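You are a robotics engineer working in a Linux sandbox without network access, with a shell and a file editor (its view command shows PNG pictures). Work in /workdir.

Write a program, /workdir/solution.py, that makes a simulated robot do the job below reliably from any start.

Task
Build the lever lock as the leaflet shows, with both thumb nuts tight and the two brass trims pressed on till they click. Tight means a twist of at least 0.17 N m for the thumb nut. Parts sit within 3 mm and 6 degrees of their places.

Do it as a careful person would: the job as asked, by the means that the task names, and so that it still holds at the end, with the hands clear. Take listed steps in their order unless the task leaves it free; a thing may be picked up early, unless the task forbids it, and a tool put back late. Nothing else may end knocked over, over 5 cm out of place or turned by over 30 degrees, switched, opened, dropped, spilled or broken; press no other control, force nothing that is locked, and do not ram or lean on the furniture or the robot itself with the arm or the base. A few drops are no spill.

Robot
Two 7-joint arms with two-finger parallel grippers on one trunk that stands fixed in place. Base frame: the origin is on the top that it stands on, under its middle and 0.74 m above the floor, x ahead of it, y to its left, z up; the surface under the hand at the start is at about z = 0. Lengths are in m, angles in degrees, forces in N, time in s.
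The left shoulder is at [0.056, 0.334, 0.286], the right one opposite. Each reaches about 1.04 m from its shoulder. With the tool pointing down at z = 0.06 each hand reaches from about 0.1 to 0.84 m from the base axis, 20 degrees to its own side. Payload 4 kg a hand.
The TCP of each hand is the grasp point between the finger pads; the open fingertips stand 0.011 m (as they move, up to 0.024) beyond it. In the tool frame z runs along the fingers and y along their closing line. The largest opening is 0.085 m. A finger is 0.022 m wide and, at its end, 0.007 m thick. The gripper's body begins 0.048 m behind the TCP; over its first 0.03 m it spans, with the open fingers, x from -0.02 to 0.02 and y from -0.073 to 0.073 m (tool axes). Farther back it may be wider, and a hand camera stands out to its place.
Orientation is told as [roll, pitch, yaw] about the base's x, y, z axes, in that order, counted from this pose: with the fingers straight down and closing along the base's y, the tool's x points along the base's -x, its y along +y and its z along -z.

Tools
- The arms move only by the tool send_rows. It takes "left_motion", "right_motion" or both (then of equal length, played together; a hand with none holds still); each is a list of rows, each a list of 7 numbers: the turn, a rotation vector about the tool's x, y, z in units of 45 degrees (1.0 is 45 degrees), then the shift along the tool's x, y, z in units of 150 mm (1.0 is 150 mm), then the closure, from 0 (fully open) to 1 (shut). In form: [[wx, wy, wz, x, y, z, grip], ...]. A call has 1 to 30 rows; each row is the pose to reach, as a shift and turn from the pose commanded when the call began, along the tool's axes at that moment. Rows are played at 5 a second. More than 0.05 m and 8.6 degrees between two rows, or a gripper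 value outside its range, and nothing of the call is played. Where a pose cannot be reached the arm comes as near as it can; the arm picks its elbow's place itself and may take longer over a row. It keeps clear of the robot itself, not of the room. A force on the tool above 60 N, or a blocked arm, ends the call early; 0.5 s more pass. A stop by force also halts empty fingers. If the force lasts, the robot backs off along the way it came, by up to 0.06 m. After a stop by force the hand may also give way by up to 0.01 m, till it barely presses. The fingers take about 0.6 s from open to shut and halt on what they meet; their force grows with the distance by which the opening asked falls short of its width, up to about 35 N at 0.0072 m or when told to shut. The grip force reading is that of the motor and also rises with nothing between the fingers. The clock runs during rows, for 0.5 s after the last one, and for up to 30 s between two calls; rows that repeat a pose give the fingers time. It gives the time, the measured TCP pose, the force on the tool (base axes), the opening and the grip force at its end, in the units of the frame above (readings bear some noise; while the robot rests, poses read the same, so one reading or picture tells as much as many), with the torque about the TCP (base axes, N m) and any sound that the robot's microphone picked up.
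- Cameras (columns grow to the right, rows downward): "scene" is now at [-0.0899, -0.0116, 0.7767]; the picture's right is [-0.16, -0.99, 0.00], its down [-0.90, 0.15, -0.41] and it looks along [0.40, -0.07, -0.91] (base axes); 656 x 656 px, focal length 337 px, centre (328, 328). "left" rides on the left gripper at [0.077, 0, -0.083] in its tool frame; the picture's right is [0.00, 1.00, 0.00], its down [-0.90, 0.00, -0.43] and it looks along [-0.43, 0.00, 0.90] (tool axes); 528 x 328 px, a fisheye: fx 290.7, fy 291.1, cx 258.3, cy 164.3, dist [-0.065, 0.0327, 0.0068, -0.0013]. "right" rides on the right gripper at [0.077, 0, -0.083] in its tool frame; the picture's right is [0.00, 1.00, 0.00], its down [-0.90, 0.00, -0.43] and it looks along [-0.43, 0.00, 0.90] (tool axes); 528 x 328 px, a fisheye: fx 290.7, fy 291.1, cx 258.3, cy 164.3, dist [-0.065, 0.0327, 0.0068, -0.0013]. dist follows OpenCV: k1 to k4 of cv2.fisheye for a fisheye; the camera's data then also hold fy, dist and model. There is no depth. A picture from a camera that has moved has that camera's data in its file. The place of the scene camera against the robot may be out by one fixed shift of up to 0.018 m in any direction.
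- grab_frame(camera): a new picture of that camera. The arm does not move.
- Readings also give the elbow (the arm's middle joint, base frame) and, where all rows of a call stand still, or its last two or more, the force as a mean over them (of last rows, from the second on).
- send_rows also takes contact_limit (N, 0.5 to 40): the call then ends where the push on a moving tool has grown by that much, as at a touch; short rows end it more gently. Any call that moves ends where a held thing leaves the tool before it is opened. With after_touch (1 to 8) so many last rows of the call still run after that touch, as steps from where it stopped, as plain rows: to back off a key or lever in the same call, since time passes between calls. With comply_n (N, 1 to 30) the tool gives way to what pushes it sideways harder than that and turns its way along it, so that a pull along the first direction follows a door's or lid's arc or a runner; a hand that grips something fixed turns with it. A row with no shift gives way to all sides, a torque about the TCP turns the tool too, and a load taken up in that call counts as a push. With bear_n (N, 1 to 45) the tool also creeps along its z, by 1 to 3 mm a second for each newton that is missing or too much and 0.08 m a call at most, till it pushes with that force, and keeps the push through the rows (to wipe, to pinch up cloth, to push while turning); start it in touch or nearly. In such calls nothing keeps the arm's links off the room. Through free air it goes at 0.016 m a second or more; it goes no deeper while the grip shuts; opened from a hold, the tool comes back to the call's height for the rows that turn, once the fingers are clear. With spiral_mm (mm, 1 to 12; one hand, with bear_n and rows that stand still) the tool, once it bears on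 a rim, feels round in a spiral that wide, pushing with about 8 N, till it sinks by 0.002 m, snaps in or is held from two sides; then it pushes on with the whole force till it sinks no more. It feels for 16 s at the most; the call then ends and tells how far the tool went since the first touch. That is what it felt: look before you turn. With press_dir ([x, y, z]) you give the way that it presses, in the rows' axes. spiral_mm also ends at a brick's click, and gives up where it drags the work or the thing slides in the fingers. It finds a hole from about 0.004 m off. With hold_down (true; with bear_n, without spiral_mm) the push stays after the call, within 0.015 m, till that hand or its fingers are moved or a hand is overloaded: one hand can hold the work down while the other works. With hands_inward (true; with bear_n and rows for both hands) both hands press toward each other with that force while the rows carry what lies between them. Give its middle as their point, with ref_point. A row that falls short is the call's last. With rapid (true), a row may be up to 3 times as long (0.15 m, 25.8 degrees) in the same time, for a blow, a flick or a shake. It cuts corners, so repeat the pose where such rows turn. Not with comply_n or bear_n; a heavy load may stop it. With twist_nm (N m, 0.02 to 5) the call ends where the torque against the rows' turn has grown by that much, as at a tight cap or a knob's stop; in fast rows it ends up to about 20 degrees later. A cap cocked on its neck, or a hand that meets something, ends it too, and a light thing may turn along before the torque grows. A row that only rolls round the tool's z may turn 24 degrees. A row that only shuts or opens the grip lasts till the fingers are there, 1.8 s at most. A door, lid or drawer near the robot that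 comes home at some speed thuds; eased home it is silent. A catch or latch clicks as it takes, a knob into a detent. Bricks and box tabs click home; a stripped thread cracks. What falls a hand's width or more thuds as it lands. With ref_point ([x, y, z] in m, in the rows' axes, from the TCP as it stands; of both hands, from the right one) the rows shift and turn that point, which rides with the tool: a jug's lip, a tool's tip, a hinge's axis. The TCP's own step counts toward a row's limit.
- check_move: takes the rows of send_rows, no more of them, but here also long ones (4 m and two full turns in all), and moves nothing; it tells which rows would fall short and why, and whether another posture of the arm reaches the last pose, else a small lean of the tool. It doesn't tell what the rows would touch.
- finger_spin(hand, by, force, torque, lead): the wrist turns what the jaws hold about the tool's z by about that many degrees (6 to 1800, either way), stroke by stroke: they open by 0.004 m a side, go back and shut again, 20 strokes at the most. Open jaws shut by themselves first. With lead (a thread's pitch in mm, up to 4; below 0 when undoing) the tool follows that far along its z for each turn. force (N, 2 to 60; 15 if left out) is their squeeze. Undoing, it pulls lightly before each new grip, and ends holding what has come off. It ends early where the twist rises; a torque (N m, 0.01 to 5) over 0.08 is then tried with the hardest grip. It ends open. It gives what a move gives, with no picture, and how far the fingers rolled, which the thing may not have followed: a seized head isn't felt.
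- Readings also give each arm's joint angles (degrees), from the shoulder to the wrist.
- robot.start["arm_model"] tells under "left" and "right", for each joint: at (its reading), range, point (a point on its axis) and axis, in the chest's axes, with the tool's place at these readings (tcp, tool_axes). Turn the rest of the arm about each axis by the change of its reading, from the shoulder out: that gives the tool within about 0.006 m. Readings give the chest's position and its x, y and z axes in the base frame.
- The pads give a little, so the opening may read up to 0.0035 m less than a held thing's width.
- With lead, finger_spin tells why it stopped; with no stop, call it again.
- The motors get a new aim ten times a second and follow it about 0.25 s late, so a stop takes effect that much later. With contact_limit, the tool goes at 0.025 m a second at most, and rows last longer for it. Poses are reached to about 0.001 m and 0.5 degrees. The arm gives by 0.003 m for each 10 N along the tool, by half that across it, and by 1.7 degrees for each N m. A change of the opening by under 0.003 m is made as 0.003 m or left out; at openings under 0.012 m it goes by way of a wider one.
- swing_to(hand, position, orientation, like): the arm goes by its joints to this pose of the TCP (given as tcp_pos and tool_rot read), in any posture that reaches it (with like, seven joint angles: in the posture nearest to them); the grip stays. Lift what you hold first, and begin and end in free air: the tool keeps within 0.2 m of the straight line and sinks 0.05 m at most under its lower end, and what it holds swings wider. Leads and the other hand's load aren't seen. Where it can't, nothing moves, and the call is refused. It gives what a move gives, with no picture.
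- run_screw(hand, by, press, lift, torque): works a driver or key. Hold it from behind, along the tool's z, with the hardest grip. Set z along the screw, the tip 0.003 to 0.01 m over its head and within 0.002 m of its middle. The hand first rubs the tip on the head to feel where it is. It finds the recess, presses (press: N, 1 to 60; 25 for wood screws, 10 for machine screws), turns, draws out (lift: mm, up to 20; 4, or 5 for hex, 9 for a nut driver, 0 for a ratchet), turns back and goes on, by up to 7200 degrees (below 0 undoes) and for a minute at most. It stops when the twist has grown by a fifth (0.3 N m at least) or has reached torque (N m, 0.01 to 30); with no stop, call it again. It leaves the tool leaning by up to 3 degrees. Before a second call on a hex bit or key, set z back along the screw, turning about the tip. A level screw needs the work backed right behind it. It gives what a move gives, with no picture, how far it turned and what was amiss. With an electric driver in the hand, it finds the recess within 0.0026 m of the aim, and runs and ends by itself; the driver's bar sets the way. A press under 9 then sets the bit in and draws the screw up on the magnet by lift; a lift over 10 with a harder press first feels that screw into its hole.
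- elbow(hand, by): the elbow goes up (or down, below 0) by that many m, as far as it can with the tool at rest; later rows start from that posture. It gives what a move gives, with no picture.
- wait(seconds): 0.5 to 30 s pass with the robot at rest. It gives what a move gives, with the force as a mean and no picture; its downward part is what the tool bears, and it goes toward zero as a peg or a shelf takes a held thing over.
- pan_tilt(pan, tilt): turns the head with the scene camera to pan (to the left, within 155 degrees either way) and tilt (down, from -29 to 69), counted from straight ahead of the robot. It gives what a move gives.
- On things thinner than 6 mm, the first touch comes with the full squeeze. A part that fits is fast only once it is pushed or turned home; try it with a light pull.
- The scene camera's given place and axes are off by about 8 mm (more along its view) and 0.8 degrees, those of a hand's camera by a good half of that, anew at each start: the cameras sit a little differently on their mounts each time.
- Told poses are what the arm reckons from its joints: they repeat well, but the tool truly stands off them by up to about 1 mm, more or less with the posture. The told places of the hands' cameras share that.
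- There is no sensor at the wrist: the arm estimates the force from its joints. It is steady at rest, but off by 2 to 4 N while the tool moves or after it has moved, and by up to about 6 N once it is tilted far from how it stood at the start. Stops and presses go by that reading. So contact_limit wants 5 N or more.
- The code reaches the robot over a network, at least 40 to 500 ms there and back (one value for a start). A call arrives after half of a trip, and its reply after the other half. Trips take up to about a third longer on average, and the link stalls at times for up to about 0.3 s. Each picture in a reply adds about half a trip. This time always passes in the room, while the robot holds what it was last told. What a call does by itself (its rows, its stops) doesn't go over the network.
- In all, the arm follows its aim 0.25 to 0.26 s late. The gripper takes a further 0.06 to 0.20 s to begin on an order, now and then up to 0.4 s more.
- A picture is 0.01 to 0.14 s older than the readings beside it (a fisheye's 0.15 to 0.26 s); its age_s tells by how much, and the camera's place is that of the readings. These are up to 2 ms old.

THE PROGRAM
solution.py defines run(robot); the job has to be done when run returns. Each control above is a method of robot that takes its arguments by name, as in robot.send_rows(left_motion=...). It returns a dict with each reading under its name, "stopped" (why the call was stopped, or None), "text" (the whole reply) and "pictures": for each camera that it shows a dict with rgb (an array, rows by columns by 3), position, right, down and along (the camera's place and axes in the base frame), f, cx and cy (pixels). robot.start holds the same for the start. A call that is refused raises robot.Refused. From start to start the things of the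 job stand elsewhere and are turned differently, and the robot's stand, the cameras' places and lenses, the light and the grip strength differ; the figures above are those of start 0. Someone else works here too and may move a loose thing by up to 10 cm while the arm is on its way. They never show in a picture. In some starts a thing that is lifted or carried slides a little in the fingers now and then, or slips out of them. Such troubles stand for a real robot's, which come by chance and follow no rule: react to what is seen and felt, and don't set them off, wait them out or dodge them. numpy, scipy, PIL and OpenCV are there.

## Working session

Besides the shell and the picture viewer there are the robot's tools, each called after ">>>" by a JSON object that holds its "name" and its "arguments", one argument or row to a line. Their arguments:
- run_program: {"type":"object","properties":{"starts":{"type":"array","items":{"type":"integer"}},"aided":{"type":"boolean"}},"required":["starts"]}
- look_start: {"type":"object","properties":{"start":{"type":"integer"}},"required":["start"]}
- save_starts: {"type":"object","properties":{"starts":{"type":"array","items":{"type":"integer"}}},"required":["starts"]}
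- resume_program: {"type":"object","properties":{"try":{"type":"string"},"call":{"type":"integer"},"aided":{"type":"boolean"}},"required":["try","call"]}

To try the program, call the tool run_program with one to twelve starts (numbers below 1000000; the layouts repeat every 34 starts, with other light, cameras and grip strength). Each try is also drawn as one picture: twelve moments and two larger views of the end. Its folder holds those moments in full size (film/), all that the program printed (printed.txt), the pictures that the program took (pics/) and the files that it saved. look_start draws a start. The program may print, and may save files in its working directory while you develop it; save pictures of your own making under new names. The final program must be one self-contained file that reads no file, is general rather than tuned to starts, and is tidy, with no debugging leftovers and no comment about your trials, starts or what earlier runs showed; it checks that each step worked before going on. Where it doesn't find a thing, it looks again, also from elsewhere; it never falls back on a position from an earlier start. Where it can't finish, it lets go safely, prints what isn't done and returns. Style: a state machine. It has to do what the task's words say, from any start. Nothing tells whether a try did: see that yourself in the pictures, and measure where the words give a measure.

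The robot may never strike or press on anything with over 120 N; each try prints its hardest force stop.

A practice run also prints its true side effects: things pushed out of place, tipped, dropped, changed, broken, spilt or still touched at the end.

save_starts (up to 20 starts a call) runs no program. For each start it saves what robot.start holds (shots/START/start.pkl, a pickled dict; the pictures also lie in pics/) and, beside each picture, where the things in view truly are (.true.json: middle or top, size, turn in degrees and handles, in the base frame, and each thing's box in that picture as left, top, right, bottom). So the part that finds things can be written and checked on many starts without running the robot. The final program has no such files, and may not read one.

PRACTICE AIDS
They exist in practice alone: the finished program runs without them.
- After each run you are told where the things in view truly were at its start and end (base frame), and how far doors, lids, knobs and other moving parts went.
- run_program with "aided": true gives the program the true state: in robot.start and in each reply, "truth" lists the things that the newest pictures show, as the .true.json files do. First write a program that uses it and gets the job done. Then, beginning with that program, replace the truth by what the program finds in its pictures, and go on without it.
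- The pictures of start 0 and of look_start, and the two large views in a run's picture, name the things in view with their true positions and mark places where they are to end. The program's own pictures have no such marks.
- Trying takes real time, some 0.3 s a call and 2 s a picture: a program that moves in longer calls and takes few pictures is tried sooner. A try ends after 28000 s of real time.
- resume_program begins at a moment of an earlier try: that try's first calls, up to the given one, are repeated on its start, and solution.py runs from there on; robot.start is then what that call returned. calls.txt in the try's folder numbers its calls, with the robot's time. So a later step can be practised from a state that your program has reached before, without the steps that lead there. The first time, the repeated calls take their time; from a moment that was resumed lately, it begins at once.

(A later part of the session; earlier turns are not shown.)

```bash
cd /workdir && cat src/25_parts.py src/30_pictures.py
```

```text
# ----------------------------------------------------------------------------------------------
# The kit's parts, each in axes of its own with z up as it sits in the lock
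# ----------------------------------------------------------------------------------------------

UPRIGHT, OVER = [np.eye(4)], [turn(x=180)]
ON_SIDE, ON_END = [turn(x=90), turn(x=-90)], [turn(y=90), turn(y=-90)]

# A point that the pads must cover, how far past it they may reach, their closing direction (None for along z)
# and the part's width there.
Grip = collections.namedtuple("Grip", "point depth yaw width cost", defaults=[0.0])


class Kind:
    """A kind of part.

    `twins` are the turns that leave the part looking the same. `rests` are its attitudes on the bench, the usual
    one first; after a fall it may lie on any of its `sides`, and may then be taken by the `rescue` grips too.
    `drop` is how far over its seat it is let go, where the fingers cannot follow it down; if it meets something
    more than `slack` above that, it has not gone in."""

    def __init__(self, name, colour, shape, grips=(), rescue=(), turns=1, flip=None,
                 rests=UPRIGHT, sides=OVER + ON_SIDE + ON_END, drop=0.0, slack=1.5):
        self.name, self.colour, self.shape, self.grips, self.rescue = name, colour, shape, grips, rescue
        self.turns, self.drop, self.slack = turns, drop, slack
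        self.middle = (shape.points.min(0) + shape.points.max(0)) / 2
        self.radius = float(length(shape.points - self.middle).max())
        self.twins = [turn(z=360 / turns * k) for k in range(turns)]
        if flip:
            self.twins += [self.turned(*flip) @ twin for twin in self.twins]
        self.rests, self.sides = [self.resting(attitude) for attitude in rests], []
        for side in (*rests, *sides):
            if all((old @ twin)[2, :3] @ side[2, :3] < 0.9 for old in self.sides for twin in self.twins):
                self.sides.append(side)

    def turned(self, x=0.0, y=0.0, z=0.0):
        """The turn by this rotation vector round the part's middle."""
        return shift(*self.middle) @ turn(x, y, z) @ shift(*-self.middle)

    def resting(self, attitude):
        """The pose in this attitude with the middle over the origin and the lowest point at z = 0."""
        x, y, _ = apply(attitude, self.middle)
        return shift(-x, -y, -apply(attitude, self.shape.points)[:, 2].min()) @ attitude

    def tilt(self, pose):
        """How far the part in this pose leans from upright."""
        return min(tilt_of(pose @ twin) for twin in self.twins)


def lever(name, notch, gate):
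    outline = np.r_[[(-50.9, 12.9), (-50.9, -12.9), (-25, -12.9), (-19, notch), (-9, notch), (-3.5, -12.9), (0, -12.9)],
                    arc(0, 0, 12, -70, 70), [(0, 12.9)]]
    window = [(-40, -4.3), (-32, -4.3), (-32, gate - 2), (-25, gate - 2), (-25, -4.3), (-17, -4.3),
              (-17, 4.3), (-25, 4.3), (-25, gate + 2), (-32, gate + 2), (-32, 4.3), (-40, 4.3)]
    shape = Shape(prism(outline, 0, LEVER), disc(0, 0, 3.95, 0, LEVER, hole=True), prism(window, 0, LEVER, hole=True))
    rescue = [*(Grip((x, 0, 2), 5, 90, 26, 0.5) for x in (-48, -36, -24, -2)), Grip((-19.5, 0, 2), 5, 0, 63, 2),
              *(Grip((x, y, 2), 8, None, LEVER, 1) for x, y in ((-46, 0), (7, 0), (-30, 8), (-30, -8), (-8, 8), (-8, -6)))]
    return Kind(f"{name} lever", name, shape, [Grip((-36, 0, LEVER), 7, 90, 26)], rescue,
                sides=OVER + ON_SIDE, drop=2.5, slack=1.2)


LEVER = 4.0
ROUND = 24
LEVERS = [lever("red", -11.2, 1.4), lever("blue", -8.1, -2.05), lever("yellow", -10.1, 0.4),
          lever("green", -11.8, 2.25), lever("purple", -8.8, -0.75)]
SPRING = Kind(
    "spring", "coil", Shape(disc(0, 0, 6.4, -16, 16), pose=shift(z=6.4) @ turn(y=90)),
    [Grip((x, 0, 6.4), 5.6, 90, 12.8, abs(x) / 8) for x in (0, 2, -2, 10, -10)] + [Grip((0, 0, 6.4), 5.4, 0, 32, 3)],
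    turns=2, sides=ON_END, drop=3, slack=2.5)
LATCH = Kind(
    "latch bolt", "brass",
    Shape(prism([(-63.4, 9.9), (-51.1, -9.9), (-30.4, -9.9), (-30.4, 9.9)], 0, 17.9),
          block(-30.4, 53.9, -3.9, 3.9, 0, 15.8), block(53.9, 61.9, -17.7, 9.8, 0, 15.8)),
    [Grip((x, 0, 15.8), 13.8, 90, 8, abs(x + 4) / 20) for x in (-6, 8, 22)] + [Grip((-40, 0, 17.9), 15, 90, 19.8, 4)],
    [Grip((x, 0, 8), 7, yaw, width, abs(x + 4) / 20) for x in (-16, -4, 12, 28, 40) for yaw, width in ((90, 8), (None, 15.8))],
    sides=OVER + ON_SIDE)
SNIB = Kind(
    "snib", "orange",
    Shape(block(-16.8, -2.7, -8.9, 8.9, 0, 20), block(-2.7, 2.7, -5, 5, 0, 20), block(2.7, 11.1, -10.8, 10.8, 0, 20)),
    [Grip((-2.85, 0, 20), 16, 0, 28), Grip((6, 0, 20), 16, 90, 21.6, 3)],
    [Grip((-2.85, 0, 10), 7, 0, 28), Grip((6, 0, 10), 7, 90, 21.6), Grip((-11, 0, 10), 5, 90, 17.8, 1),
     Grip((-2.85, 0, 10), 7, None, 20)], flip=(180, 0, 0))
FOLLOWER = Kind(
    "follower", "black",
    Shape(disc(0, 0, 10.9, 0, 22), block(-4.5, 4.5, -4.5, 4.5, 0, 22, hole=True),
          prism(apply(turn(z=114), np.c_[rectangle(10.3, 31, -3.45, 3.45), np.zeros(4)])[:, :2], 6.4, 16.2)),
    [Grip((0, 0, 22), 16, yaw, 21.8, abs(yaw - 24) / 40) for yaw in (24, 4, 44, -16, 64)],
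    [*(Grip((0, 0, 11), 7, yaw, 21.8) for yaw in (24, -16, 64)), Grip((0, 0, 11), 7, None, 22, 1),
     *(Grip((0, 0, z), 4, yaw, 21.8, 1) for z in (1.5, 20.5) for yaw in (92, 114, 136))])
DEAD_BOLT = Kind(
    "dead bolt", "steel",
    Shape(block(-87, -54, -13.9, 13.9, 0, 17.6), block(-54, 12.2, -12, 12, 0, 3.8), disc(0, 0, 3.85, 0, 3.8, hole=True),
          block(-37.9, -33.2, -2.8, 2.8, 3.8, 24.8)),
    [Grip((x, 0, 17.6), 14.6, 90, 28, cost) for x, cost in ((-56, 0), (-70, 1), (-85, 2))]
    + [Grip((-35.5, 0, 24.8), 12, yaw, 5, 4) for yaw in (0, 90)],
    [Grip((x, 0, 9), 7, yaw, width) for x in (-62, -78) for yaw, width in ((90, 28), (None, 17.6))], sides=OVER + ON_SIDE)
SLEEVE = Kind(
    "sleeve", "white", Shape(*ring(0, 0, 3.5, 7.15, 0, 24.7)),
    [Grip((0, 0, 24.7), 16.7, 90, 14.3), Grip((0, 0, 16), 5, 90, 14.3, 1.5)], [Grip((0, 0, 12.3), 5, None, 24.7, 2)],
    turns=ROUND, flip=(180, 0, 0), rests=UPRIGHT + ON_END[:1], drop=10, slack=4)
BARREL = Kind(
    "key barrel", "brass",
    Shape(prism(np.r_[arc(0, 0, 8.9, -75.4, 255.4), arc(0, 0, 4, 235.8, -55.8)], 0, 22)),
    [Grip((0, 0, 22), 16, yaw, 17.8, abs(yaw) / 40) for yaw in (0, 20, -20, 40, -40)],
    [*(Grip((0, 0, 14), 6, yaw, 17.8) for yaw in range(0, 180, 20)), Grip((0, 0, 11), 6, None, 22, 2)], flip=(0, 180, 0))
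HANDLE = block(-36, 5.2, 5.2, 19, PLATE, 16.5)
COVER = Kind(
    "clear plate", None,
    Shape(block(-79.4, 79.4, -59.4, 59.4, 0, PLATE), block(-76.4, 76.4, -56.4, 56.4, PLATE - 0.01, PLATE, hole=True),
          HANDLE, *ring(*SPINDLE, 17.4, 19.7, PLATE, 4.5),
          prism(arc(-22, -38.1, 14.5, radius_y=19.55), PLATE, 4.5),
          prism(arc(-22, -38.1, 12.55, radius_y=17.6), PLATE, 4.5, hole=True),
          disc(*SPINDLE, 6.85, PLATE - 0.01, PLATE, hole=True),
          *(disc(x, y, 3.46, PLATE - 0.01, PLATE, hole=True) for x, y in STUDS), spacing=2, opaque=Shape(HANDLE)),
    [Grip((-6, 12.1, 16.5), 11.5, 90, 13.8), Grip((-15.4, 12.1, 16.5), 11.5, 0, 41.2, 2)], sides=())
NUT = Kind(
    "thumb nut", "brass", Shape(disc(0, 0, 7, 0, 3), disc(0, 0, 11.6, 3, 13), disc(0, 0, 3.2, 0, 13, hole=True)),
    [Grip((0, 0, 13), 10.5, 90, 23.4)], [Grip((0, 0, 8), 6, 90, 23.4), Grip((0, 0, 6.5), 6, None, 13, 1)],
    turns=ROUND, slack=9)
ROUND_TRIM = Kind(
    "round trim", "brass", Shape(*ring(0, 0, 6.8, 16.4, 0, 7.7)),
    [Grip((0, 0, 7.7), 6.7, 90, 33)], [Grip((0, 0, 3.8), 5, 90, 33), Grip((10, 0, 3.8), 6, None, 7.7, 1)],
    turns=ROUND, sides=ON_SIDE, slack=3)
OVAL_TRIM = Kind(
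    "oval trim", "brass",
    Shape(prism(arc(0, -4.05, 12, radius_y=17), 0, 7.7), prism(keyhole(4.45, 2.8, 13.9), 0, 7.7, hole=True)),
    [Grip((0, -4.05, 7.7), 6.7, 0, 24), Grip((0, -4.05, 7.7), 6.7, 90, 34, 3)],
    [Grip((0, -4.05, 3.8), 5, yaw, width, 1) for yaw, width in ((0, 24), (90, 34), (None, 7.7))], sides=ON_END, slack=3)
KEY = Kind(
    "key", None,
    Shape(prism(arc(0, 59.1, 15.8, radius_y=12.7), -2.4, 2.4), prism(arc(0, 61.7, 8, radius_y=5.7), -2.4, 2.4, hole=True),
          rod(3.4, 0, 46.6), prism([(-3.4, 4.6), (-3.4, 18.6), (-12.3, 18.6), (-12.3, 14.5), (-10.3, 14), (-10.3, 12),
                                    (-13.3, 11.5), (-13.3, 9), (-11.5, 8.5), (-11.5, 4.6)], -1.6, 1.6),
          pose=turn(z=90) @ turn(x=90)),
    [Grip((0, 0, 54), 6, 0, 4.8), Grip((0, 0, 59.1), 5, 90, 31.6, 3)], [Grip((0, 0, 33), 4, 90, 6.8)],
    rests=ON_END, sides=(), slack=4)
KNOB_SPINDLE = Shape(block(-3.5, 3.5, -3.5, 3.5, 0, 34.6), spacing=0.6)
KNOB_HEAD = Shape(lathe(0, 0, [(10, 34.6), (10, 37.5), (6.3, 39), (6.3, 46.8), (13.5, 49.8), (17.2, 53.8), (18.1, 58.8),
                               (17, 63.8), (14, 66.8), (9, 68)]))
KNOB = Kind(
    "knob", "white", Shape(*KNOB_SPINDLE.solids, *KNOB_HEAD.solids),
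    [Grip((0, 0, 58.8), 8.8, yaw, 36, abs(yaw - 45) / 60) for yaw in range(0, 90, 15)] + [Grip((0, 0, 22), 5, 90, 7, 2)],
    turns=4, rests=[np.eye(4), turn(y=76), turn(y=180)], sides=(), slack=4)

TRIMS = [OVAL_TRIM, ROUND_TRIM]
PITCH = 1.0
TIGHT = 0.2

BOARD = 8.0
LEVER_BOARD = Kind(
    "lever board", None,
    Shape(block(-137, 137, -50, 50, 0, BOARD),
          *(block(x - 28, x + 28, y - 8, y + 8, BOARD, 16) for x, y in ((-94, -28), (0, -28), (94, -28), (-94, 28), (0, 28))),
          *(disc(x, y, 1.8, BOARD, 14) for x in (82, 106) for y in (20, 36)), spacing=4))
KEY_BOARD = Kind(
    "key board", None,
    Shape(block(-30, 91, -83, 28, 0, BOARD), block(-14, 14, -17.5, 14.5, BOARD, 33),
          block(47, 75, -14, 14, BOARD, 33), block(57, 65, -4, 4, BOARD, 33, hole=True),
          disc(0, -61, 2.8, BOARD, 18), disc(61, -61, 2.8, BOARD, 18), spacing=2.5))
BOARDS = [LEVER_BOARD, KEY_BOARD]
KEY_STAND = shift(0, 1, BOARD)


# ----------------------------------------------------------------------------------------------
# The leaflet: the parts in their order, with their places in the case's axes
# ----------------------------------------------------------------------------------------------

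LID = RIM + PLATE
STEPS = [
    (SPRING, planar(50.1, 35, FLOOR)),
    (LATCH, planar(-32, 35, FLOOR)),
    (SNIB, planar(78, -32, FLOOR)),
    (FOLLOWER, planar(*SPINDLE, FLOOR)),
    (DEAD_BOLT, planar(*PIVOT, FLOOR)),
    *((kind, planar(*PIVOT, FLOOR + 3.8 + LEVER * layer)) for layer, kind in enumerate(LEVERS)),
    *((SLEEVE, planar(*stud, FLOOR)) for stud in STUDS),
    (BARREL, planar(*KEYHOLE, FLOOR)),
    (COVER, planar(0, 0, RIM)),
    *((NUT, planar(*stud, LID)) for stud in STUDS),
    (OVAL_TRIM, planar(*KEYHOLE, LID)),
    (ROUND_TRIM, planar(*SPINDLE, LID)),
    (KEY, planar(*KEYHOLE, FLOOR)),
    (KNOB, planar(*SPINDLE, FLOOR + 3)),
]


# ----------------------------------------------------------------------------------------------
# Pictures, and fitting shapes to their edges
# ----------------------------------------------------------------------------------------------

GAMMA = 2.2

# For each colour: the hue's middle and half-width, where saturation and brightness fade in and out,
# and the contrast with its surroundings that a thing of this colour shows.
COLOURS = {
    "brass": (57, 23, (0.04, 0.09, 2, 3), (25, 50, 300, 301), 0.22),
    "orange": (11, 11, (0.25, 0.38, 2, 3), (70, 110, 300, 301), 0.3),
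    "red": (1, 12, (0.5, 0.65, 2, 3), (50, 80, 300, 301), 0.1),
    "blue": (212, 14, (0.55, 0.72, 2, 3), (70, 100, 300, 301), 0.1),
    "yellow": (47, 11, (0.45, 0.65, 2, 3), (70, 110, 300, 301), 0.1),
    "green": (145, 22, (0.4, 0.6, 2, 3), (45, 70, 300, 301), 0.1),
    "purple": (280, 25, (0.3, 0.5, 2, 3), (45, 70, 300, 301), 0.1),
    "white": (0, 360, (-1, 0, 0.2, 0.33), (70, 110, 300, 301), 0.25),
    "steel": (0, 360, (-1, 0, 0.2, 0.36), (40, 70, 300, 301), 0.25),
    "black": (0, 360, (-1, 0, 2, 3), (-1, 0, 70, 110), 0.3),
    "coil": (0, 360, (-1, 0, 0.25, 0.42), (40, 70, 300, 301), 0.18),
}


class Picture:
    """One frame with its camera; `pose` is the camera's place as far as it is known."""

    def __init__(self, data, camera, tool=None, opening=WIDE):
        self.camera, self.tool, self.opening = camera, tool, opening
        self.fingers = [] if tool is None else [(FINGER, pose) for pose in finger_poses(tool, opening)]
        self.rgb = np.asarray(data["rgb"])
        self.image = self.rgb.astype(np.float32)
        self.focal = np.array([data["f"], data.get("fy", data["f"])], float)
        self.centre = np.array([data["cx"], data["cy"]], float)
        self.fisheye = np.array(data["dist"], float) if data.get("model") == "fisheye" else None
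        axes = np.array([data["right"], data["down"], data["along"]], float).T
        self.told = shift(*np.array(data["position"], float) * 1000)
        self.told[:3, :3] = Rotation.from_matrix(axes).as_matrix()
        self.pose = self.told.copy()
        self.balls, self.tints = NO_LOAD, {}

    @property
    def eye(self):
        return self.pose[:3, 3]

    @property
    def grain(self):
        """How many mm of the bench under the camera a pixel spans."""
        return self.eye[2] / self.focal[0]

    def _bend(self, angle):
        k, square = self.fisheye, angle * angle
        return 1 + square * (k[0] + square * (k[1] + square * (k[2] + square * k[3])))

    def pixels(self, local):
        """Pixels of points given in the camera's axes."""
        if self.fisheye is None:
            return local[..., :2] / np.maximum(local[..., 2:], 1e-3) * self.focal + self.centre
        off = length(local[..., :2]) + 1e-9
        angle = np.minimum(np.arctan2(off, local[..., 2]), 1.5)
        return local[..., :2] * (angle * self._bend(angle) / off)[..., None] * self.focal + self.centre

    def project(self, points):
        return self.pixels(apply(inverse(self.pose), points))

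    def inside(self, pixels, border=2):
        size = np.array(self.rgb.shape[1::-1])
        return np.all((pixels >= border) & (pixels <= size - 1 - border), -1)

    def sample(self, pixels):
        flat = pixels.reshape(-1, pixels.shape[-2], 2).astype(np.float32)
        colours = cv2.remap(self.image, flat, None, cv2.INTER_LINEAR, borderMode=cv2.BORDER_REPLICATE)
        return colours.reshape(*pixels.shape[:-1], 3)

    def visible(self, shape, pose, others=()):
        """Indices of the shape's edge points in plain sight, and which of them are outlines."""
        index, outline = shape.visible(apply(inverse(pose), self.eye))
        shown = self.shows(apply(pose, shape.points[index]), others)
        return index[shown], outline[shown]

    def shows(self, points, others=()):
        """Which points are in the picture and hidden neither by the fingers nor by the other shapes."""
        shown = self.inside(self.project(points), 3)
        shown[shown] = ~hidden_by((*self.fingers, *others), points[shown], self.eye)
        return shown

    def normals(self, points, tangents):
        pixels = self.project(points)
        along = unit(self.project(points + 0.1 * tangents) - pixels)
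        return pixels, np.c_[along[:, 1], -along[:, 0]]

    def edges_near(self, pixels, normals, reach):
        """For each pixel, the signed distance to the likeliest edge across it, and its strength."""
        half = int(2 * (2 * reach + 1.5))
        steps = np.arange(-half, half + 1) / 2
        line = pixels[:, None] + normals[:, None] * steps[:, None]
        side = np.c_[-normals[:, 1], normals[:, 0]][:, None]
        colours = (self.sample(line) + self.sample(line + side) + self.sample(line - side)) / 3
        light = 255 * (colours / 255) ** GAMMA
        slope = light[:, 2:] - light[:, :-2] + 0.5 * np.pad(light[:, 4:] - light[:, :-4], ((0, 0), (1, 1), (0, 0)))
        strength = length(slope) / 2
        before, here, after = strength[:, :-2], strength[:, 1:-1], strength[:, 2:]
        level = colours[:, 2:-2].max(2) + 10
        plain = here * np.sqrt(128 / (level + 20)) / (GAMMA * (level / 255) ** (GAMMA - 1))
        steps = steps[2:-2]
        worth = np.where((here >= before) & (here > after), plain, 0) * np.exp(-0.5 * (steps / reach) ** 2)
        pick = np.arange(len(pixels)), worth.argmax(1)
        a, b, c = before[pick], here[pick], after[pick]
        offset = steps[pick[1]] + 0.25 * (a - c) / np.minimum(a - 2 * b + c, -1e-6)
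        return offset, np.where(worth[pick] > 0, plain[pick], 0)

    def edge_field(self):
        """Each pixel's edge direction as a doubled angle, of length 0 (flat) to 1 (a clear edge)."""
        smooth = cv2.GaussianBlur(self.image, (0, 0), 0.6)
        gx, gy = (cv2.Sobel(smooth, cv2.CV_32F, *order, scale=0.125) for order in ((1, 0), (0, 1)))
        xx, yy, xy = (gx * gx).sum(2), (gy * gy).sum(2), (gx * gy).sum(2)
        faint = 0.3 * (smooth.max(2) + 30)
        return np.dstack([xx - yy, 2 * xy]) / (xx + yy + faint)[..., None]

    def tint(self, colour):
        """For each pixel, from 0 to 1, how well it fits a small thing of this colour."""
        if colour and colour not in self.tints:
            image = self._wires[0] if colour == "coil" else self._smooth
            hue, saturation, value = cv2.split(cv2.cvtColor(image, cv2.COLOR_RGB2HSV))
            middle, width, vivid, bright, stands_out = COLOURS[colour]
            wood = hue[(hue > 15) & (hue < 38) & (saturation > 0.25)]
            if colour == "brass":
                middle += (np.median(wood) if len(wood) > 0.03 * hue.size else 25) - 29
            tint = np.clip(0.5 + (width - np.abs(wrap(hue - middle))) / 5, 0, 1)
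            tint *= np.interp(saturation, vivid, (0, 1, 1, 0)) * np.interp(value, bright, (0, 1, 1, 0))
            contrast = np.interp((self._darkness if colour == "black" else self._contrast) / stands_out, (0.5, 1), (0, 1))
            if colour == "coil":
                contrast = np.maximum(self._wires[1], np.interp(self.grain, (0.7, 1), (0, 0.7)) * contrast)
            self.tints[colour] = (tint * contrast).astype(np.float32)
        return self.tints.get(colour)

    def _smooth(self):
        return cv2.GaussianBlur(self.image, (0, 0), 0.7)

    def _contrast(self):
        """How much each pixel differs from the most similar ground near it."""
        ground = np.log(cv2.medianBlur(self.rgb, 2 * min(int(38 / self.grain), 70) + 1) + np.float32(15))
        own, reach = np.log(self._smooth + 15), int(14 / self.grain)
        return np.min([length(own - np.roll(ground, step, (0, 1))) for step in itertools.product((-reach, reach), repeat=2)], 0)

    def _darkness(self):
        """How much darker each pixel is than the darker ground near it."""
        light = self._smooth.mean(2) + 15
        ground = percentile_filter(light[::8, ::8], 25, min(int(11 / self.grain), 20))
        return np.log(cv2.resize(ground, light.shape[::-1]) / light)

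    def _wires(self):
        """The colour of fine bright lines, and from 0 to 1 how clearly they alternate with dark ones."""
        reach = int(2.2 / self.grain + 0.9)
        kernel = cv2.getStructuringElement(cv2.MORPH_ELLIPSE, (2 * reach + 1, 2 * reach + 1))
        bright, dark = (cv2.morphologyEx(self.image, way, kernel) for way in (cv2.MORPH_CLOSE, cv2.MORPH_OPEN))
        above, below = (cv2.GaussianBlur(a.mean(2), (0, 0), 0.6 * reach) for a in (bright - self.image, self.image - dark))
        return bright, np.interp(np.minimum(above, below) / (self.image.mean(2) + 60), (0.018, 0.035), (0, 1))

    def levelled(self, grain):
        """The picture as a coarser camera at the same place would take it looking straight down."""
        half = 160
        level = Picture({"rgb": np.zeros((2 * half, 2 * half, 3), np.uint8), "f": self.eye[2] / grain, "cx": half, "cy": half,
                         "right": (1, 0, 0), "down": (0, -1, 0), "along": -UP, "position": self.eye / 1000}, self.camera)
        pixels = self.project(level.on_plane(np.dstack(np.mgrid[:2 * half, :2 * half][::-1]).astype(float), 0))
        level.image = self.sample(pixels)
        level.edge_field *= self.inside(pixels, 4)[..., None]
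        return level

    def silhouette(self, shape, pose, corner=(0, 0), size=None):
        """A mask of the shape, in the whole picture or in a window of it."""
        mask = np.zeros(self.rgb.shape[:2] if size is None else size[::-1], np.uint8)
        for rings, hole in shape.solids:
            rings = np.round((self.project(apply(pose @ inverse(shape.drawn), rings)) - corner) * 16).astype(np.int32)
            if hole:
                cv2.fillPoly(mask, [rings[-1]], 0, shift=4)
                continue
            ahead = np.roll(rings, -1, 1)
            for polygon in (*rings, *np.stack([rings[:-1], ahead[:-1], ahead[1:], rings[1:]], 2).reshape(-1, 4, 2)):
                cv2.fillPoly(mask, [polygon], 1, shift=4)
        return mask

    def on_plane(self, pixels, z):
        """Where the rays through these pixels meet the level plane at height z."""
        rays = np.concatenate([(pixels - self.centre) / self.focal, np.ones_like(pixels[..., :1])], -1)
        if self.fisheye is not None:
            angle = bent = length(rays[..., :2]) + 1e-9
            for _ in range(6):
                angle = bent / self._bend(angle)
            rays[..., 2] = bent / np.tan(angle)
        rays = rays @ self.pose[:3, :3].T
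        return self.eye + rays * (z - self.eye[2]) / np.minimum(rays[..., 2:], -1e-3)


def edge_equations(picture, shape, pose, frame, index, reach):
    """Normal equations for the small motion, in `frame`, that lays the shape's edges on the picture's."""
    points = apply(pose, shape.points[index])
    pixels, normals = picture.normals(points, shape.tangents[index] @ pose[:3, :3].T)
    offset, strength = picture.edges_near(pixels, normals, reach)
    weight = np.clip(strength / 15, 0, 1) ** 2 / (1 + (offset / (0.4 * reach)) ** 2) ** 2
    pull = np.sum((picture.project(points + 0.01 * frame[:3, :3].T[:, None]) - pixels) * normals, 2).T / 0.01
    slopes = np.c_[pull, np.radians(np.cross(apply(inverse(frame), points), pull))]
    weight *= min(1.0, 150 / len(index)) / (0.5 * reach) ** 2
    return slopes.T @ (slopes * weight[:, None]), slopes.T @ (weight * offset)


def fit(pictures, shape, pose, spread, frame=None, others=(), reaches=(3, 2, 1.4, 1, 1)):
    """Fits the pose to the pictures' edges; it may stray by about `spread` along and round the axes of `frame`."""
    frame = shift(*pose[:3, 3]) if frame is None else frame
    prior = np.diag(1 / np.maximum(spread, 1e-3) ** 2)
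    held, total = inverse(frame) @ pose, np.zeros(6)
    for count, reach in enumerate(reaches):
        if count % 3 == 0:
            shown = [picture.visible(shape, pose, others)[0] for picture in pictures]
        matrix, pull = prior.copy(), -prior @ total
        for picture, index in zip(pictures, shown):
            if len(index) > 5:
                more, harder = edge_equations(picture, shape, pose, frame @ shift(*total[:3]), index, reach)
                matrix, pull = matrix + more, pull + harder
        total += np.linalg.solve(matrix, pull)
        pose = frame @ nudge(total) @ held
    return pose


def agreement(picture, shape, pose, others=()):
    """The share of the shape's visible edges that the picture bears out; 0 if too few are in sight."""
    index, outline = picture.visible(shape, pose, others)
    if len(index) < 12:
        return 0.0
    pixels, normals = picture.normals(apply(pose, shape.points[index]), shape.tangents[index] @ pose[:3, :3].T)
    offset, strength = picture.edges_near(pixels, normals, 1.0)
    good = np.clip(strength / 12, 0, 1) * np.exp(-0.5 * (offset / 0.7) ** 2)
    return float(np.average(good, weights=np.where(outline, 1.0, 0.4)))


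def doubled(normals):
    return np.c_[normals[:, 0] ** 2 - normals[:, 1] ** 2, 2 * normals[:, 0] * normals[:, 1]]


def match(picture, shape, poses, radius, tint=None):
    """Slides the shape in each pose over the picture, by up to `radius` mm; gives scores and poses, best first.

    `tint` tells for each pixel, from 0 to 1, how well it fits the shape's colour."""
    layers = picture.edge_field if tint is None else np.dstack([picture.edge_field, tint])
    found = []
    for pose in poses:
        eye = apply(inverse(pose), picture.eye)
        index, outline = shape.visible(eye)
        pixels, normals = picture.normals(apply(pose, shape.points[index]), shape.tangents[index] @ pose[:3, :3].T)
        middle = apply(pose, shape.points.mean(0))
        scale = picture.focal[0] / length(middle - picture.eye)
        slide, rim = int(radius * scale) + 1, max(2, int(2.5 * scale))
        corner = np.floor(pixels.min(0)).astype(int) - rim - 1
        size = np.ceil(pixels.max(0)).astype(int) - corner + rim + 2
        if size.max() > 2 * layers.shape[1]:
            continue
        weights = np.where(outline, 1.0, 0.4)
        template = np.zeros((size[1], size[0], layers.shape[2]), np.float32)
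        cells = np.round(pixels - corner).astype(int)
        np.add.at(template[..., :2], (cells[:, 1], cells[:, 0]), doubled(normals) * (weights / weights.sum())[:, None])
        if tint is not None:
            body = picture.silhouette(shape, pose, corner, size)
            around = cv2.dilate(body, np.ones((2 * rim + 1, 2 * rim + 1), np.uint8)) - body
            template[..., 2] = 0.7 * body / body.sum() - 0.5 * around / around.sum()
        origin = np.float32([[1, 0, slide - corner[0]], [0, 1, slide - corner[1]]])
        window = cv2.warpAffine(layers, origin, tuple(map(int, size + 2 * slide)), flags=cv2.INTER_NEAREST)
        _, score, _, best = cv2.minMaxLoc(cv2.matchTemplate(window, template, cv2.TM_CCORR))
        moved = picture.on_plane(picture.project(middle) + best - slide, middle[2])
        found.append((score, shift(*(moved - middle)) @ pose))
    return sorted(found, key=lambda item: -item[0])


def slides(picture, shape, pose, frame):
    """The likeliest poses of a held thing that may have slid along the pads and turned between them."""
    index, outline = picture.visible(shape, pose)
    if len(index) < 12:
        return []
    index, outline = (column[::len(index) // 200 + 1] for column in (index, outline))
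    steps = np.arange(-12, 13) * 0.75
    shifts = np.array(list(itertools.product(steps, [0], steps)))
    found = []
    for angle in range(-24, 25, 3):
        turned = frame @ turn(y=angle) @ inverse(frame) @ pose
        points = apply(turned, shape.points[index])
        _, normals = picture.normals(points, shape.tangents[index] @ turned[:3, :3].T)
        pixels = picture.project(points + (shifts @ frame[:3, :3].T)[:, None]).astype(np.float32)
        field = cv2.remap(picture.edge_field, pixels, None, cv2.INTER_LINEAR)
        scores = np.average(np.sum(field * doubled(normals), 2), 1, np.where(outline, 1.0, 0.4))
        found.append((scores.max(), shift(*frame[:3, :3] @ shifts[scores.argmax()]) @ turned))
    return [pose for _, pose in sorted(found, key=lambda item: -item[0])[:3]]


def measure_mount(frames, guess=None):
    """The hand camera's place in the tool's axes, from frames that show the wide open pads; and the fit's worth."""
    pictures = [Picture(frame, "hand") for frame in frames]
    camera = DOWN @ CAMERA_MOUNT
    for picture in pictures:
        picture.pose = camera
    if guess is None:
        grid = itertools.product((-6, -2, 2, 6), (-6, -2, 2, 6), range(-15, 16, 2))
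        starts = [tool for _, tool in match(pictures[0], PADS, [shift(*camera[:3, :3] @ p) @ DOWN for p in grid], 3)[:5]]
    else:
        starts = [camera @ inverse(guess)]
    fits = []
    for tool in starts:
        roots = [(PAD_ROOTS, tool)]
        tool = fit(pictures, PADS, tool, [5, 5, 5, 1, 1, 1], others=roots, reaches=(3, 2, 2, 1.4, 1, 1, 1, 1, 1))
        fits.append((np.mean([agreement(picture, PADS, tool, roots) for picture in pictures]), tool))
    worth, tool = max(fits, key=lambda item: item[0])
    return inverse(tool) @ camera, worth
```

```bash
cd /workdir && cat src/40_finding.py
```

```text
# ----------------------------------------------------------------------------------------------
# Finding things in pictures
# ----------------------------------------------------------------------------------------------

def case_guesses(picture):
    """Poses at which the picture may show the case, the likeliest first."""
    tiles = np.array(list(itertools.product(range(-100, 900, 130), range(-900, 950, 130), [0])), float)
    tiles = tiles[picture.inside(picture.project(tiles), 10)]
    found = [match(picture, CASE_OUTLINE, [planar(*tile, yaw) for yaw in range(0, 180, 6)], 75)[0] for tile in tiles]
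    guesses = []
    for _, pose in sorted(found, key=lambda item: -item[0])[:5]:
        for flip in (0, 180):
            near = match(picture, CASE, [pose @ turn(z=flip + yaw) for yaw in (-3, 0, 3)], 12)[0][1]
            near = fit([picture], CASE, near, [10, 10, 3, 0, 0, 10])
            guesses.append((agreement(picture, CASE, near) + 0.15 * paper_behind(picture, near), near))
    return sorted(guesses, key=lambda item: -item[0])


def paper_behind(picture, case):
    """How bright the picture is where the leaflet stands behind a case in this pose, from 0 to 1."""
    x, z = np.meshgrid(np.linspace(-180, 180, 19), np.linspace(10, 150, 8))
    pixels = picture.project(apply(case, np.dstack([x, LEAFLET_FOOT + z * np.tan(LEAFLET_SLOPE), z])))
    return float(np.median(picture.sample(pixels).min(2))) / 255


def locate(picture, shape, poses, radius, tint=None, others=(), step=10.0, tries=3):
    """The likeliest few poses of a thing that lies within `radius` of one of these, which are `step` degrees apart."""
    found = []
    for score, pose in match(picture, shape, poses, radius, tint)[:tries]:
        if score < 0.45 and len(poses) > 1 and tint is not None:
            break
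        middle = apply(pose, shape.points.mean(0))
        about = [planar(*middle, yaw) @ shift(*-middle) @ pose for yaw in np.array([-0.4, -0.2, 0, 0.2, 0.4]) * step]
        pose = match(picture, shape, about, 6, tint)[0][1] if step else pose
        found.append(fit([picture], shape, pose, [2, 2, 0, 0, 0, 3], shift(*middle), others))
    return found


def large_things(picture, shape):
    """Poses at which a large flat thing may lie anywhere in the picture."""
    rough = match(picture.levelled(2.5), shape, [planar(*picture.eye[:2], 0, yaw) for yaw in range(0, 360, 5)], 330)
    return [locate(picture, shape, [pose @ turn(z=flip) for flip in (0, 180)], 20, step=8, tries=1)[0] for _, pose in rough[:2]]


def patches(picture, colour, taken=0):
    """Points on the bench where the picture shows patches of this colour outside the `taken` pixels, the clearest first."""
    thinnest = np.ones([int({"coil": 3, "steel": 7}.get(colour, 4) / picture.grain) + 1] * 2)
    smooth = cv2.GaussianBlur(cv2.morphologyEx(picture.tint(colour) * (1 - taken), cv2.MORPH_OPEN, thinnest), (0, 0), 3 / picture.grain)
    rows, columns = np.nonzero((smooth == cv2.dilate(smooth, np.ones((5, 5)))) & (smooth > 0.25))
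    order = np.argsort(-smooth[rows, columns])
    points = picture.on_plane(np.c_[columns, rows][order].astype(float), 12)
    return spaced(points[length(points - picture.eye) < 480], 18)


def lying_keys(picture, heights):
    """Points at which the picture may show the key lying flat at one of these heights, the likeliest first."""
    poses = [planar(*picture.eye[:2], z, yaw) @ rest for z in heights for rest in KEY.rests for yaw in range(0, 360, 8)]
    return spaced([apply(pose, KEY.middle) for _, pose in match(picture.levelled(1.5), KEY.shape, poses, 200)], 25)


def meet(pictures, kind, pose, radius):
    """Slides the part over each picture and puts it where the lines of sight meet; gives a score and that pose."""
    middle, scores, points = apply(pose, kind.shape.points.mean(0)), [], []
    for picture in pictures:
        score, moved = (match(picture, kind.shape, [pose], radius, picture.tint(kind.colour)) or [(0, pose)])[0]
        scores.append(score)
        points.append(middle + (moved - pose)[:3, 3])
    rays = unit(np.array(points) - [picture.eye for picture in pictures])
    across = 1.002 * np.eye(3) - rays[:, None] * rays[..., None]
    point = np.linalg.solve(across.sum(0), np.einsum("nij,nj->i", across, points))
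    miss = length(np.einsum("nij,nj->ni", across, point - points)).max()
    return np.mean(scores) - 0.04 * max(0, miss - 1), shift(*(point - middle)) @ pose


def attitudes(pictures, kind, point, radius, count):
    """The likeliest poses of a part that lies anyhow near the point: each on one of its sides, and tilted to fit best."""
    sides = [planar(*point, yaw) @ side @ shift(*-kind.middle) for side in kind.sides
             for yaw in np.arange(0, 360 / (kind.turns if abs(side[2, 2]) > 0.9 else 1), np.clip(400 / kind.radius, 8, 20))]
    begun = []
    for _, pose in sorted((meet(pictures, kind, pose, radius) for pose in sides), key=lambda item: -item[0]):
        if len(begun) < count and all(apart(pose @ twin, old)[1] > 35 for old in begun for twin in kind.twins):
            begun.append(pose)
            best = meet(pictures, kind, pose, 5)
            for angle, axis in itertools.product((22, 14, 8), np.eye(3)):
                tilted = (best[1] @ kind.turned(*axis * way) for way in (angle, -angle))
                best = max(best, *(meet(pictures, kind, pose, 4) for pose in tilted), key=lambda item: item[0])
            yield pose, best[1]


def settled(kind, pose, relief):
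    """The pose near this one in which the part lies lowest on the relief."""
    middle = apply(pose, kind.middle)
    tilts = Rotation.from_rotvec(grid(np.arange(-12, 13), np.arange(-12, 13), 0), degrees=True)
    points = (apply(pose, kind.shape.points[::2]) - middle) @ tilts.as_matrix().transpose(0, 2, 1)
    sinks = relief.headroom(points * (0.93, 0.93, 1) + middle)
    best = np.argmax(sinks - 0.3 * tilts.magnitude())
    return shift(*middle - sinks[best] * UP) @ turn(*tilts[best].as_rotvec(degrees=True)) @ shift(*-middle) @ pose


def likeness(picture, kind, pose, others=()):
    """How well the picture bears out a part in this pose, by its edges and its colour: 0 to 1."""
    shown = picture.shows(apply(pose, kind.shape.points[::4]), others).mean()
    edges = agreement(picture, kind.shape, pose, others)
    if kind in BOARDS:
        top = np.dstack(np.meshgrid(*np.linspace(kind.shape.low, kind.shape.high, 12)[1:-1, :2].T, BOARD))
        red, _, blue = np.moveaxis(picture.sample(picture.project(apply(pose, top))), 2, 0)
        edges *= np.interp(np.mean(red > 1.25 * blue), (0.2, 0.5), (0.5, 1.05))
    if shown < 0.3 or kind.colour is None:
        return (1.5 if kind is KEY else 1.3) * edges * min(1.0, 0.2 + shown)
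    body, tint = picture.silhouette(kind.shape, pose), picture.tint(kind.colour)
    rim = int(2 * picture.focal[0] / length(pose[:3, 3] - picture.eye)) + 1
    around = cv2.dilate(body, None, iterations=2 * rim) > cv2.dilate(body, None, iterations=rim // 2)
    colour = tint[body > 0].mean() - (0.5 if kind is FOLLOWER else 1) * tint[around].mean()
    return float(colour if kind is SPRING else (edges + colour) / 2) * min(1.0, 0.2 + shown)


def see_case(picture, guess, radius, others=(), shape=CASE):
    """The case's pose in the picture, sought within `radius` of the guess, and how well it fits."""
    if radius:
        yaws = np.arange(-(radius // 6), radius // 6 + 1) * 2
        guess = match(picture, CASE, [guess @ turn(z=yaw) for yaw in yaws], radius)[0][1]
    for spread in ([5, 5, 3, 0.5, 0.5, 3], [2, 2, 1, 0.3, 0.3, 1]):
        guess = fit([picture], shape, guess, spread, others=others)
    return guess, agreement(picture, shape, guess, others)


def see_spindle(picture, pose):
    """How far the knob is turned from this pose, by the outline of its square spindle's tip; and a weight for that."""
    near, head = (cv2.dilate(picture.silhouette(shape, pose), None, iterations=margin)
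                  for shape, margin in ((KNOB_SPINDLE, 4), (KNOB_HEAD, 2)))
    pixels, colours = np.argwhere(near > head)[:, ::-1], picture.image[near > head]
    if not picture.shows(apply(pose, [(0, 0, 0), (0, 0, 3)]), [(KNOB_HEAD, pose)]).all():
        return 0.0, 0.0

    def misfit(values):
        square = apply(pose @ turn(z=values[0]), KNOB_SPINDLE.solids[0][0][0])
        square = np.roll(square, 1 - np.argmin(length(square - picture.eye)), 0)[:3]
        outline = picture.project(np.r_[square[:1] + 10 * pose[:3, 2], square, square[2:] + 10 * pose[:3, 2]]) + values[1:3]
        normals = unit(np.diff(outline, axis=0))[:, ::-1] * (-1, 1)
        outside = (pixels @ normals.T - np.sum(outline[1:] * normals, 1)).max(1)
        terms = np.c_[np.ones(len(pixels)), pixels - outline[2], np.tanh(values[3] - outside)]
        return (colours - terms @ np.linalg.lstsq(terms, colours, rcond=None)[0]).ravel()

    best = min((least_squares(misfit, [yaw, 0, 0, 0], x_scale=[5, 1, 1, 1], loss="soft_l1", f_scale=2, max_nfev=15)
                for yaw in (-30, 0, 30)), key=lambda result: result.cost)
    doubt = np.abs(best.fun).mean() / np.abs(colours - np.median(colours, 0)).mean()
    return wrap(best.x[0], 90), min(1.5, (0.23 * unit(picture.eye - pose[:3, 3]) @ pose[:3, 2] / doubt) ** 2)


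def see_held(picture, kind, held, trust):
    """The pose, in the tool's axes, of a part that was last known to be held in the given one; and how well it fits.

    A pose to which it may have slid must fit better by `trust`. The key shows too little of itself to tell."""
    grip, before = picture.tool @ shift(z=tip_depth(picture.opening) - 5), picture.tool @ held
    guesses = [before] if kind is KEY else [before, *slides(picture, kind.shape, before, grip)]
    fits = [fit([picture], kind.shape, guess, [1, 0.4, 0.7, 0.5, 1, 2], grip) for guess in guesses]
    worths = [likeness(picture, kind, pose) + trust * (rank == 0) for rank, pose in enumerate(fits)]
    note("held", np.array(worths))
    pose = fits[np.argmax(worths)]
    if kind is KNOB:
        pose = pose @ turn(z=yaw_of(inverse(pose) @ before))
    return inverse(picture.tool) @ pose, max(worths)


class Part:
    """A part as it was last seen, from where, and how sure that sighting is.

    One that has `strayed` need not rest in its usual way; `views` are the close pictures taken of it where it lies."""

    def __init__(self, kind, pose, worth=1.0, eye=None, strayed=False):
        self.kind, self.pose, self.worth, self.strayed, self.views = kind, pose, worth, strayed, []
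        self.eye = self.middle + 200 * UP if eye is None else eye

    @property
    def distance(self):
        return length(self.eye - self.middle)

    def seated(self, height):
        """The pose on the same line of sight in which the part rests at this height."""
        ray = self.eye - self.middle
        return shift(*ray * (height - apply(self.pose, self.kind.shape.points)[:, 2].min()) / ray[2]) @ self.pose

    @property
    def middle(self):
        return apply(self.pose, self.kind.middle)

    @property
    def points(self):
        return apply(self.pose, self.kind.shape.points[::3])

    def covers(self, picture, point):
        """Whether the picture shows this part where it would show the point."""
        return Delaunay(picture.project(self.points)).find_simplex(picture.project(point)) >= 0

    def overlaps(self, other):
        if length(self.middle - other.middle) > self.kind.radius + other.kind.radius:
            return False
        if (self.kind in BOARDS) != (other.kind in BOARDS) or self.strayed or other.strayed:
            return False
        return any(np.mean(Delaunay(a.points[:, :2]).find_simplex(b.points[:, :2]) >= 0) > 0.2
                   for a, b in ((self, other), (other, self)))


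class Bench:
    """What is known of the bench: the case with the parts fitted so far, the boards and the loose parts."""

    SURE, DOUBTFUL = 0.55, 0.3

    def __init__(self, case, room):
        self.case, self.room = case, room
        self.fitted, self.loose, self.refuted, self.strayed = [], [], [], None

    @property
    def wanted(self):
        return BOARDS + [kind for kind, _ in STEPS[len(self.fitted):]]

    def of_kind(self, *kinds):
        return [part for part in self.loose if part.kind in kinds]

    def missing(self):
        """The kinds of which not all parts have been seen for sure."""
        sure = [part.kind for part in self.loose if part.worth > self.SURE]
        return [kind for kind in dict.fromkeys(self.wanted) if sure.count(kind) < self.wanted.count(kind)]

    def lock(self):
        """The case and the fitted parts, as shapes with their poses."""
        return [(CASE, self.case), *((kind.shape, pose) for kind, pose in self.fitted_in_place())]

    def fitted_in_place(self):
        return [(kind, self.case @ place) for kind, place in self.fitted]

    def assembly(self):
        return Assembly([(CASE, np.eye(4)), *((kind.shape, place) for kind, place in self.fitted)])

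    def spots(self):
        """A grid of points over the part of the bench where parts may lie."""
        spots = apply(self.case, grid(range(-480, 401, 30), range(-330, 391, 30), 8))
        return spots[(self.room.workplace(spots) > 10) & (self.room.robot(spots) > 10)]

    def things(self, without=None):
        """The lock and the loose parts, as shapes with their poses."""
        return self.lock() + [(part.kind.shape, part.pose) for part in self.loose if part is not without]

    def ours(self, points):
        """Which points lie on this kit's share of the bench."""
        x, y, _ = np.moveaxis(apply(self.room.back, points), -1, 0)
        return (x > -500) & (x < 410) & (y > -365) & (self.room.workplace(points) > -5) & (self.room.robot(points) > 0)

    def in_case(self, points):
        return np.all(np.abs(apply(inverse(self.case), points)[..., :2]) < (85, 73), -1)

    def support(self, kind, eye, point):
        """The heights at which a part seen from the eye in line with the point may rest, the likeliest first."""
        for board in self.of_kind(*BOARDS):
            top, shape = 2 * BOARD if board.kind is LEVER_BOARD and kind in LEVERS else BOARD, board.kind.shape
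            share = (top + kind.middle[2] - point[2]) / (eye[2] - point[2])
            local = apply(inverse(board.pose), point + (eye - point) * share)
            inside = min(*(local - shape.low)[:2], *(shape.high - local)[:2])
            if inside > -4:
                return [top] if inside > 4 else [top, 0]
        return [0]

    def share_shown(self, picture, part):
        points = part.points[::5]
        tall = [(other.kind.shape, other.pose) for other in self.of_kind(KEY, KNOB) if other is not part]
        return np.mean(picture.shows(points, [(CASE, self.case), *tall]) & self.room.in_sight(picture.eye, points, picture.balls))

    def rate(self, picture, kind, pose):
        part = Part(kind, pose, 0.0, picture.eye)
        if self.ours(part.points).mean() > 0.6 and self.in_case(part.points).mean() < 0.3:
            clear = self.room.in_sight(picture.eye, part.points[::5], picture.balls).mean()
            part.worth = likeness(picture, kind, pose, [(CASE, self.case)]) * (1 + clear) / 2
        return part

    def track(self, picture, part):
        """The part as the picture shows it, if it has hardly moved."""
        kind = part.kind
        if kind is KEY and tilt_of(part.pose) < 20 and self.of_kind(KEY_BOARD):
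            pose = self.of_kind(KEY_BOARD)[0].pose @ KEY_STAND
            return self.rate(picture, KEY, fit([picture], KEY.shape, pose, [0.5, 0.5, 0, 0, 0, 1]))
        pose = locate(picture, kind.shape, [part.pose], 6, picture.tint(kind.colour), [(CASE, self.case)], step=8 if kind.radius > 30 else 20)[0]
        return self.rate(picture, kind, pose)

    def recognise(self, picture, kind, point):
        """The part of this kind that best explains the patch at the point."""
        found = [Part(kind, np.eye(4), 0.0)]
        for height, (rank, rest) in itertools.product(self.support(kind, picture.eye, point), enumerate(kind.rests)):
            turns = kind.turns if abs(rest[2, 2]) > 0.99 else 1
            yaws = np.arange(0, 360 / turns, 15 if kind.radius < 25 else 10) if turns < ROUND else [0]
            middle = picture.on_plane(picture.project(point), height + apply(rest, kind.middle)[2])
            poses = [planar(*middle[:2], height, yaw) @ rest for yaw in yaws]
            for pose in locate(picture, kind.shape, poses, kind.radius, picture.tint(kind.colour), [(CASE, self.case)],
                               step=12 * (turns < ROUND), tries=2):
                found.append(self.rate(picture, kind, pose))
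                found[-1].worth -= 0.05 * (rank > 0)
        return max(found, key=lambda part: part.worth)

    def work_out(self, pictures, kind, point, radius, count=6, without=None):
        """The part that best explains what the pictures show near the point, if it may lie anyhow and on anything."""
        things = self.lock() + [(part.kind.shape, part.pose) for part in self.loose
                                if part.worth > self.SURE and not part.strayed and part is not without]
        relief, found = Relief(point, things), []

        def weigh(pose, at_rest):
            for spread in [[2, 2, 0.3, 0, 0, 4]] if at_rest else [[3, 3, 3, 6, 6, 6]] * 2:
                pose = fit(pictures, kind.shape, pose, spread, shift(*apply(pose, kind.middle)), things)
            if kind is SPRING:
                pose = pose @ kind.turned(x=-np.degrees(np.arctan2(pose[2, 1], pose[2, 2])))
            part = Part(kind, pose, 0.06 * at_rest - 0.04 * (kind.tilt(pose) > 140), pictures[-1].eye, strayed=True)
            sunk, gap = np.mean(relief.headroom(part.points[:, None]) < -2), relief.headroom(part.points, 1.5)
            part.worth += np.mean([likeness(picture, kind, pose, things) for picture in pictures])
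            part.worth -= 0.8 * sunk + np.clip(0.015 * (gap - 2), 0, 0.25) + np.mean(~self.ours(part.points))
            found.append(part)

        def weigh_both(plain, tilted):
            weigh(tilted, False)
            for pose in (plain, found[-1].pose):
                weigh(meet(pictures[:1], kind, settled(kind, pose, relief), 6)[1], True)

        for poses in attitudes(pictures, kind, point, radius, count):
            weigh_both(*poses)
        if kind is KEY:
            weigh_both(*[max(found, key=lambda part: part.worth).pose @ turn(z=180)] * 2)
        return max(found, key=lambda part: part.worth)

    def sits(self, pictures, kind, place):
        """The pose, in the case's axes, in which the pictures show the part in its place; None if they do not."""
        others, found = self.lock(), []
        for picture in pictures:
            case, _ = see_case(picture, self.case, 0, [(kind.shape, self.case @ place)], self.assembly())
            pose = fit([picture], kind.shape, case @ place, [1.5, 1.5, 0.5, 0.5, 0.5, 3], others=others)
            worth = agreement(picture, kind.shape, pose, others) + likeness(picture, kind, pose, others)
            note("sits", worth, (inverse(case @ place) @ pose)[:3, 3], rotation_vector(inverse(case @ place) @ pose))
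            show(picture, [(self.assembly(), case), (kind.shape, pose)])
            found.append((worth, level(inverse(case) @ pose, place[2, 3])))
        worth, pose = max(found, key=lambda item: item[0])
        least = 1.15 if kind in (*LEVERS, *TRIMS, COVER) else 0.75
        return pose if worth > least and np.all(apart(pose, place) < (2.6, 5)) else None

    def leads(self, picture, kind):
        """Points at which the picture may show a part of this kind that has strayed, the likeliest first."""
        if kind is COVER:
            points = [apply(pose, kind.middle) for pose in large_things(picture, kind.shape)]
        elif kind is KEY:
            points = lying_keys(picture, (2, LID + 3))[:6]
        else:
            known = self.fitted_in_place() + [(part.kind, part.pose) for part in self.loose if part.worth > self.SURE]
            alike = {"brass": "yellow", "yellow": "brass"}.get(kind.colour), kind.colour
            masks = [picture.silhouette(other.shape, pose) for other, pose in known if other.colour and other.colour in alike]
            taken = cv2.dilate(np.max([0 * picture.rgb[..., 0], *masks], 0), None, iterations=3)
            points = patches(picture, kind.colour, taken)
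        for point in points:
            ray = picture.on_plane(picture.project(point), np.arange(80.0, 5, -2)[:, None])
            point = ray[np.argmax(np.r_[Relief(point, self.things()).headroom(ray[:-1, None]) < 6, True])]
            if self.ours(point) and self.room.in_sight(picture.eye, point[None], picture.balls) and picture.shows(point[None]):
                yield point

    def search(self, picture, kinds):
        """Adds the parts of these kinds that the picture shows in places not yet accounted for."""
        for kind in kinds:
            if kind is KEY and self.of_kind(KEY_BOARD):
                self.add([self.track(picture, Part(KEY, KEY_STAND))])
            if kind is self.strayed:
                self.add([self.work_out([picture], kind, point, min(kind.radius, 40), 3)
                          for point in itertools.islice(self.leads(picture, kind), 5)])
            elif kind.colour is None and kind is not KEY:
                self.add([self.rate(picture, kind, pose) for pose in large_things(picture, kind.shape)])
        for colour in COLOURS:
            if any(kind.colour == colour and kind is not self.strayed for kind in kinds):
                alike = [kind for kind in dict.fromkeys(self.wanted) if kind.colour == colour]
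                points = patches(picture, colour)
                points = points[self.ours(points) & ~self.in_case(points) & picture.shows(points, [(CASE, self.case)])]
                for point in points[self.room.in_sight(picture.eye, points, picture.balls)][:12]:
                    sure = [part for part in self.loose if part.worth > self.SURE and part.kind not in BOARDS]
                    if not any(part.covers(picture, point) for part in sure):
                        self.add([self.recognise(picture, kind, point) for kind in alike])

    def add(self, sightings):
        """Keeps the surest sightings that do not overlap, as many of each kind as are wanted."""
        sightings, self.loose = self.loose + sightings, []
        for part in sorted(sightings, key=lambda part: -part.worth):
            room = self.wanted.count(part.kind) > len(self.of_kind(part.kind))
            refuted = any(old.kind is part.kind and length(old.middle - part.middle) < 15 for old in self.refuted)
            least = self.SURE if refuted else self.DOUBTFUL
            if room and part.worth > least and not any(part.overlaps(other) for other in self.loose):
                self.loose.append(part)

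    def refute(self, part):
        """Forgets a part that is not where it was thought to be."""
        self.loose = [other for other in self.loose if other is not part]
        self.refuted.append(part)

    def observe(self, picture, known=None):
        """Checks the known parts that the picture shows, but for the `known` one, and looks for the missing ones."""
        for part in sorted(self.loose, key=lambda part: part.kind not in BOARDS):
            distance = length(part.middle - picture.eye)
            steady = part is known or part.strayed
            if not steady and distance < max(part.distance, 260) and self.share_shown(picture, part) > 0.85:
                now = self.track(picture, part)
                if now.worth > min(part.worth, self.SURE) and now.distance < part.distance + 40:
                    part.pose, part.worth, part.eye = now.pose, now.worth, now.eye
                elif now.worth < self.DOUBTFUL + 0.1:
                    part.worth = min(part.worth, self.DOUBTFUL + 0.01)
        sought = []
        while kinds := [kind for kind in self.missing() if kind not in sought]:
            self.search(picture, kinds)
            sought += kinds
        for part in self.loose:
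            heights = self.support(part.kind, part.eye, part.middle)
            steady = part is known or part.strayed or part.kind in BOARDS
            if not steady and all(length(part.seated(z) - part.pose).max() > 1 for z in heights):
                part.pose = part.seated(heights[0])
```

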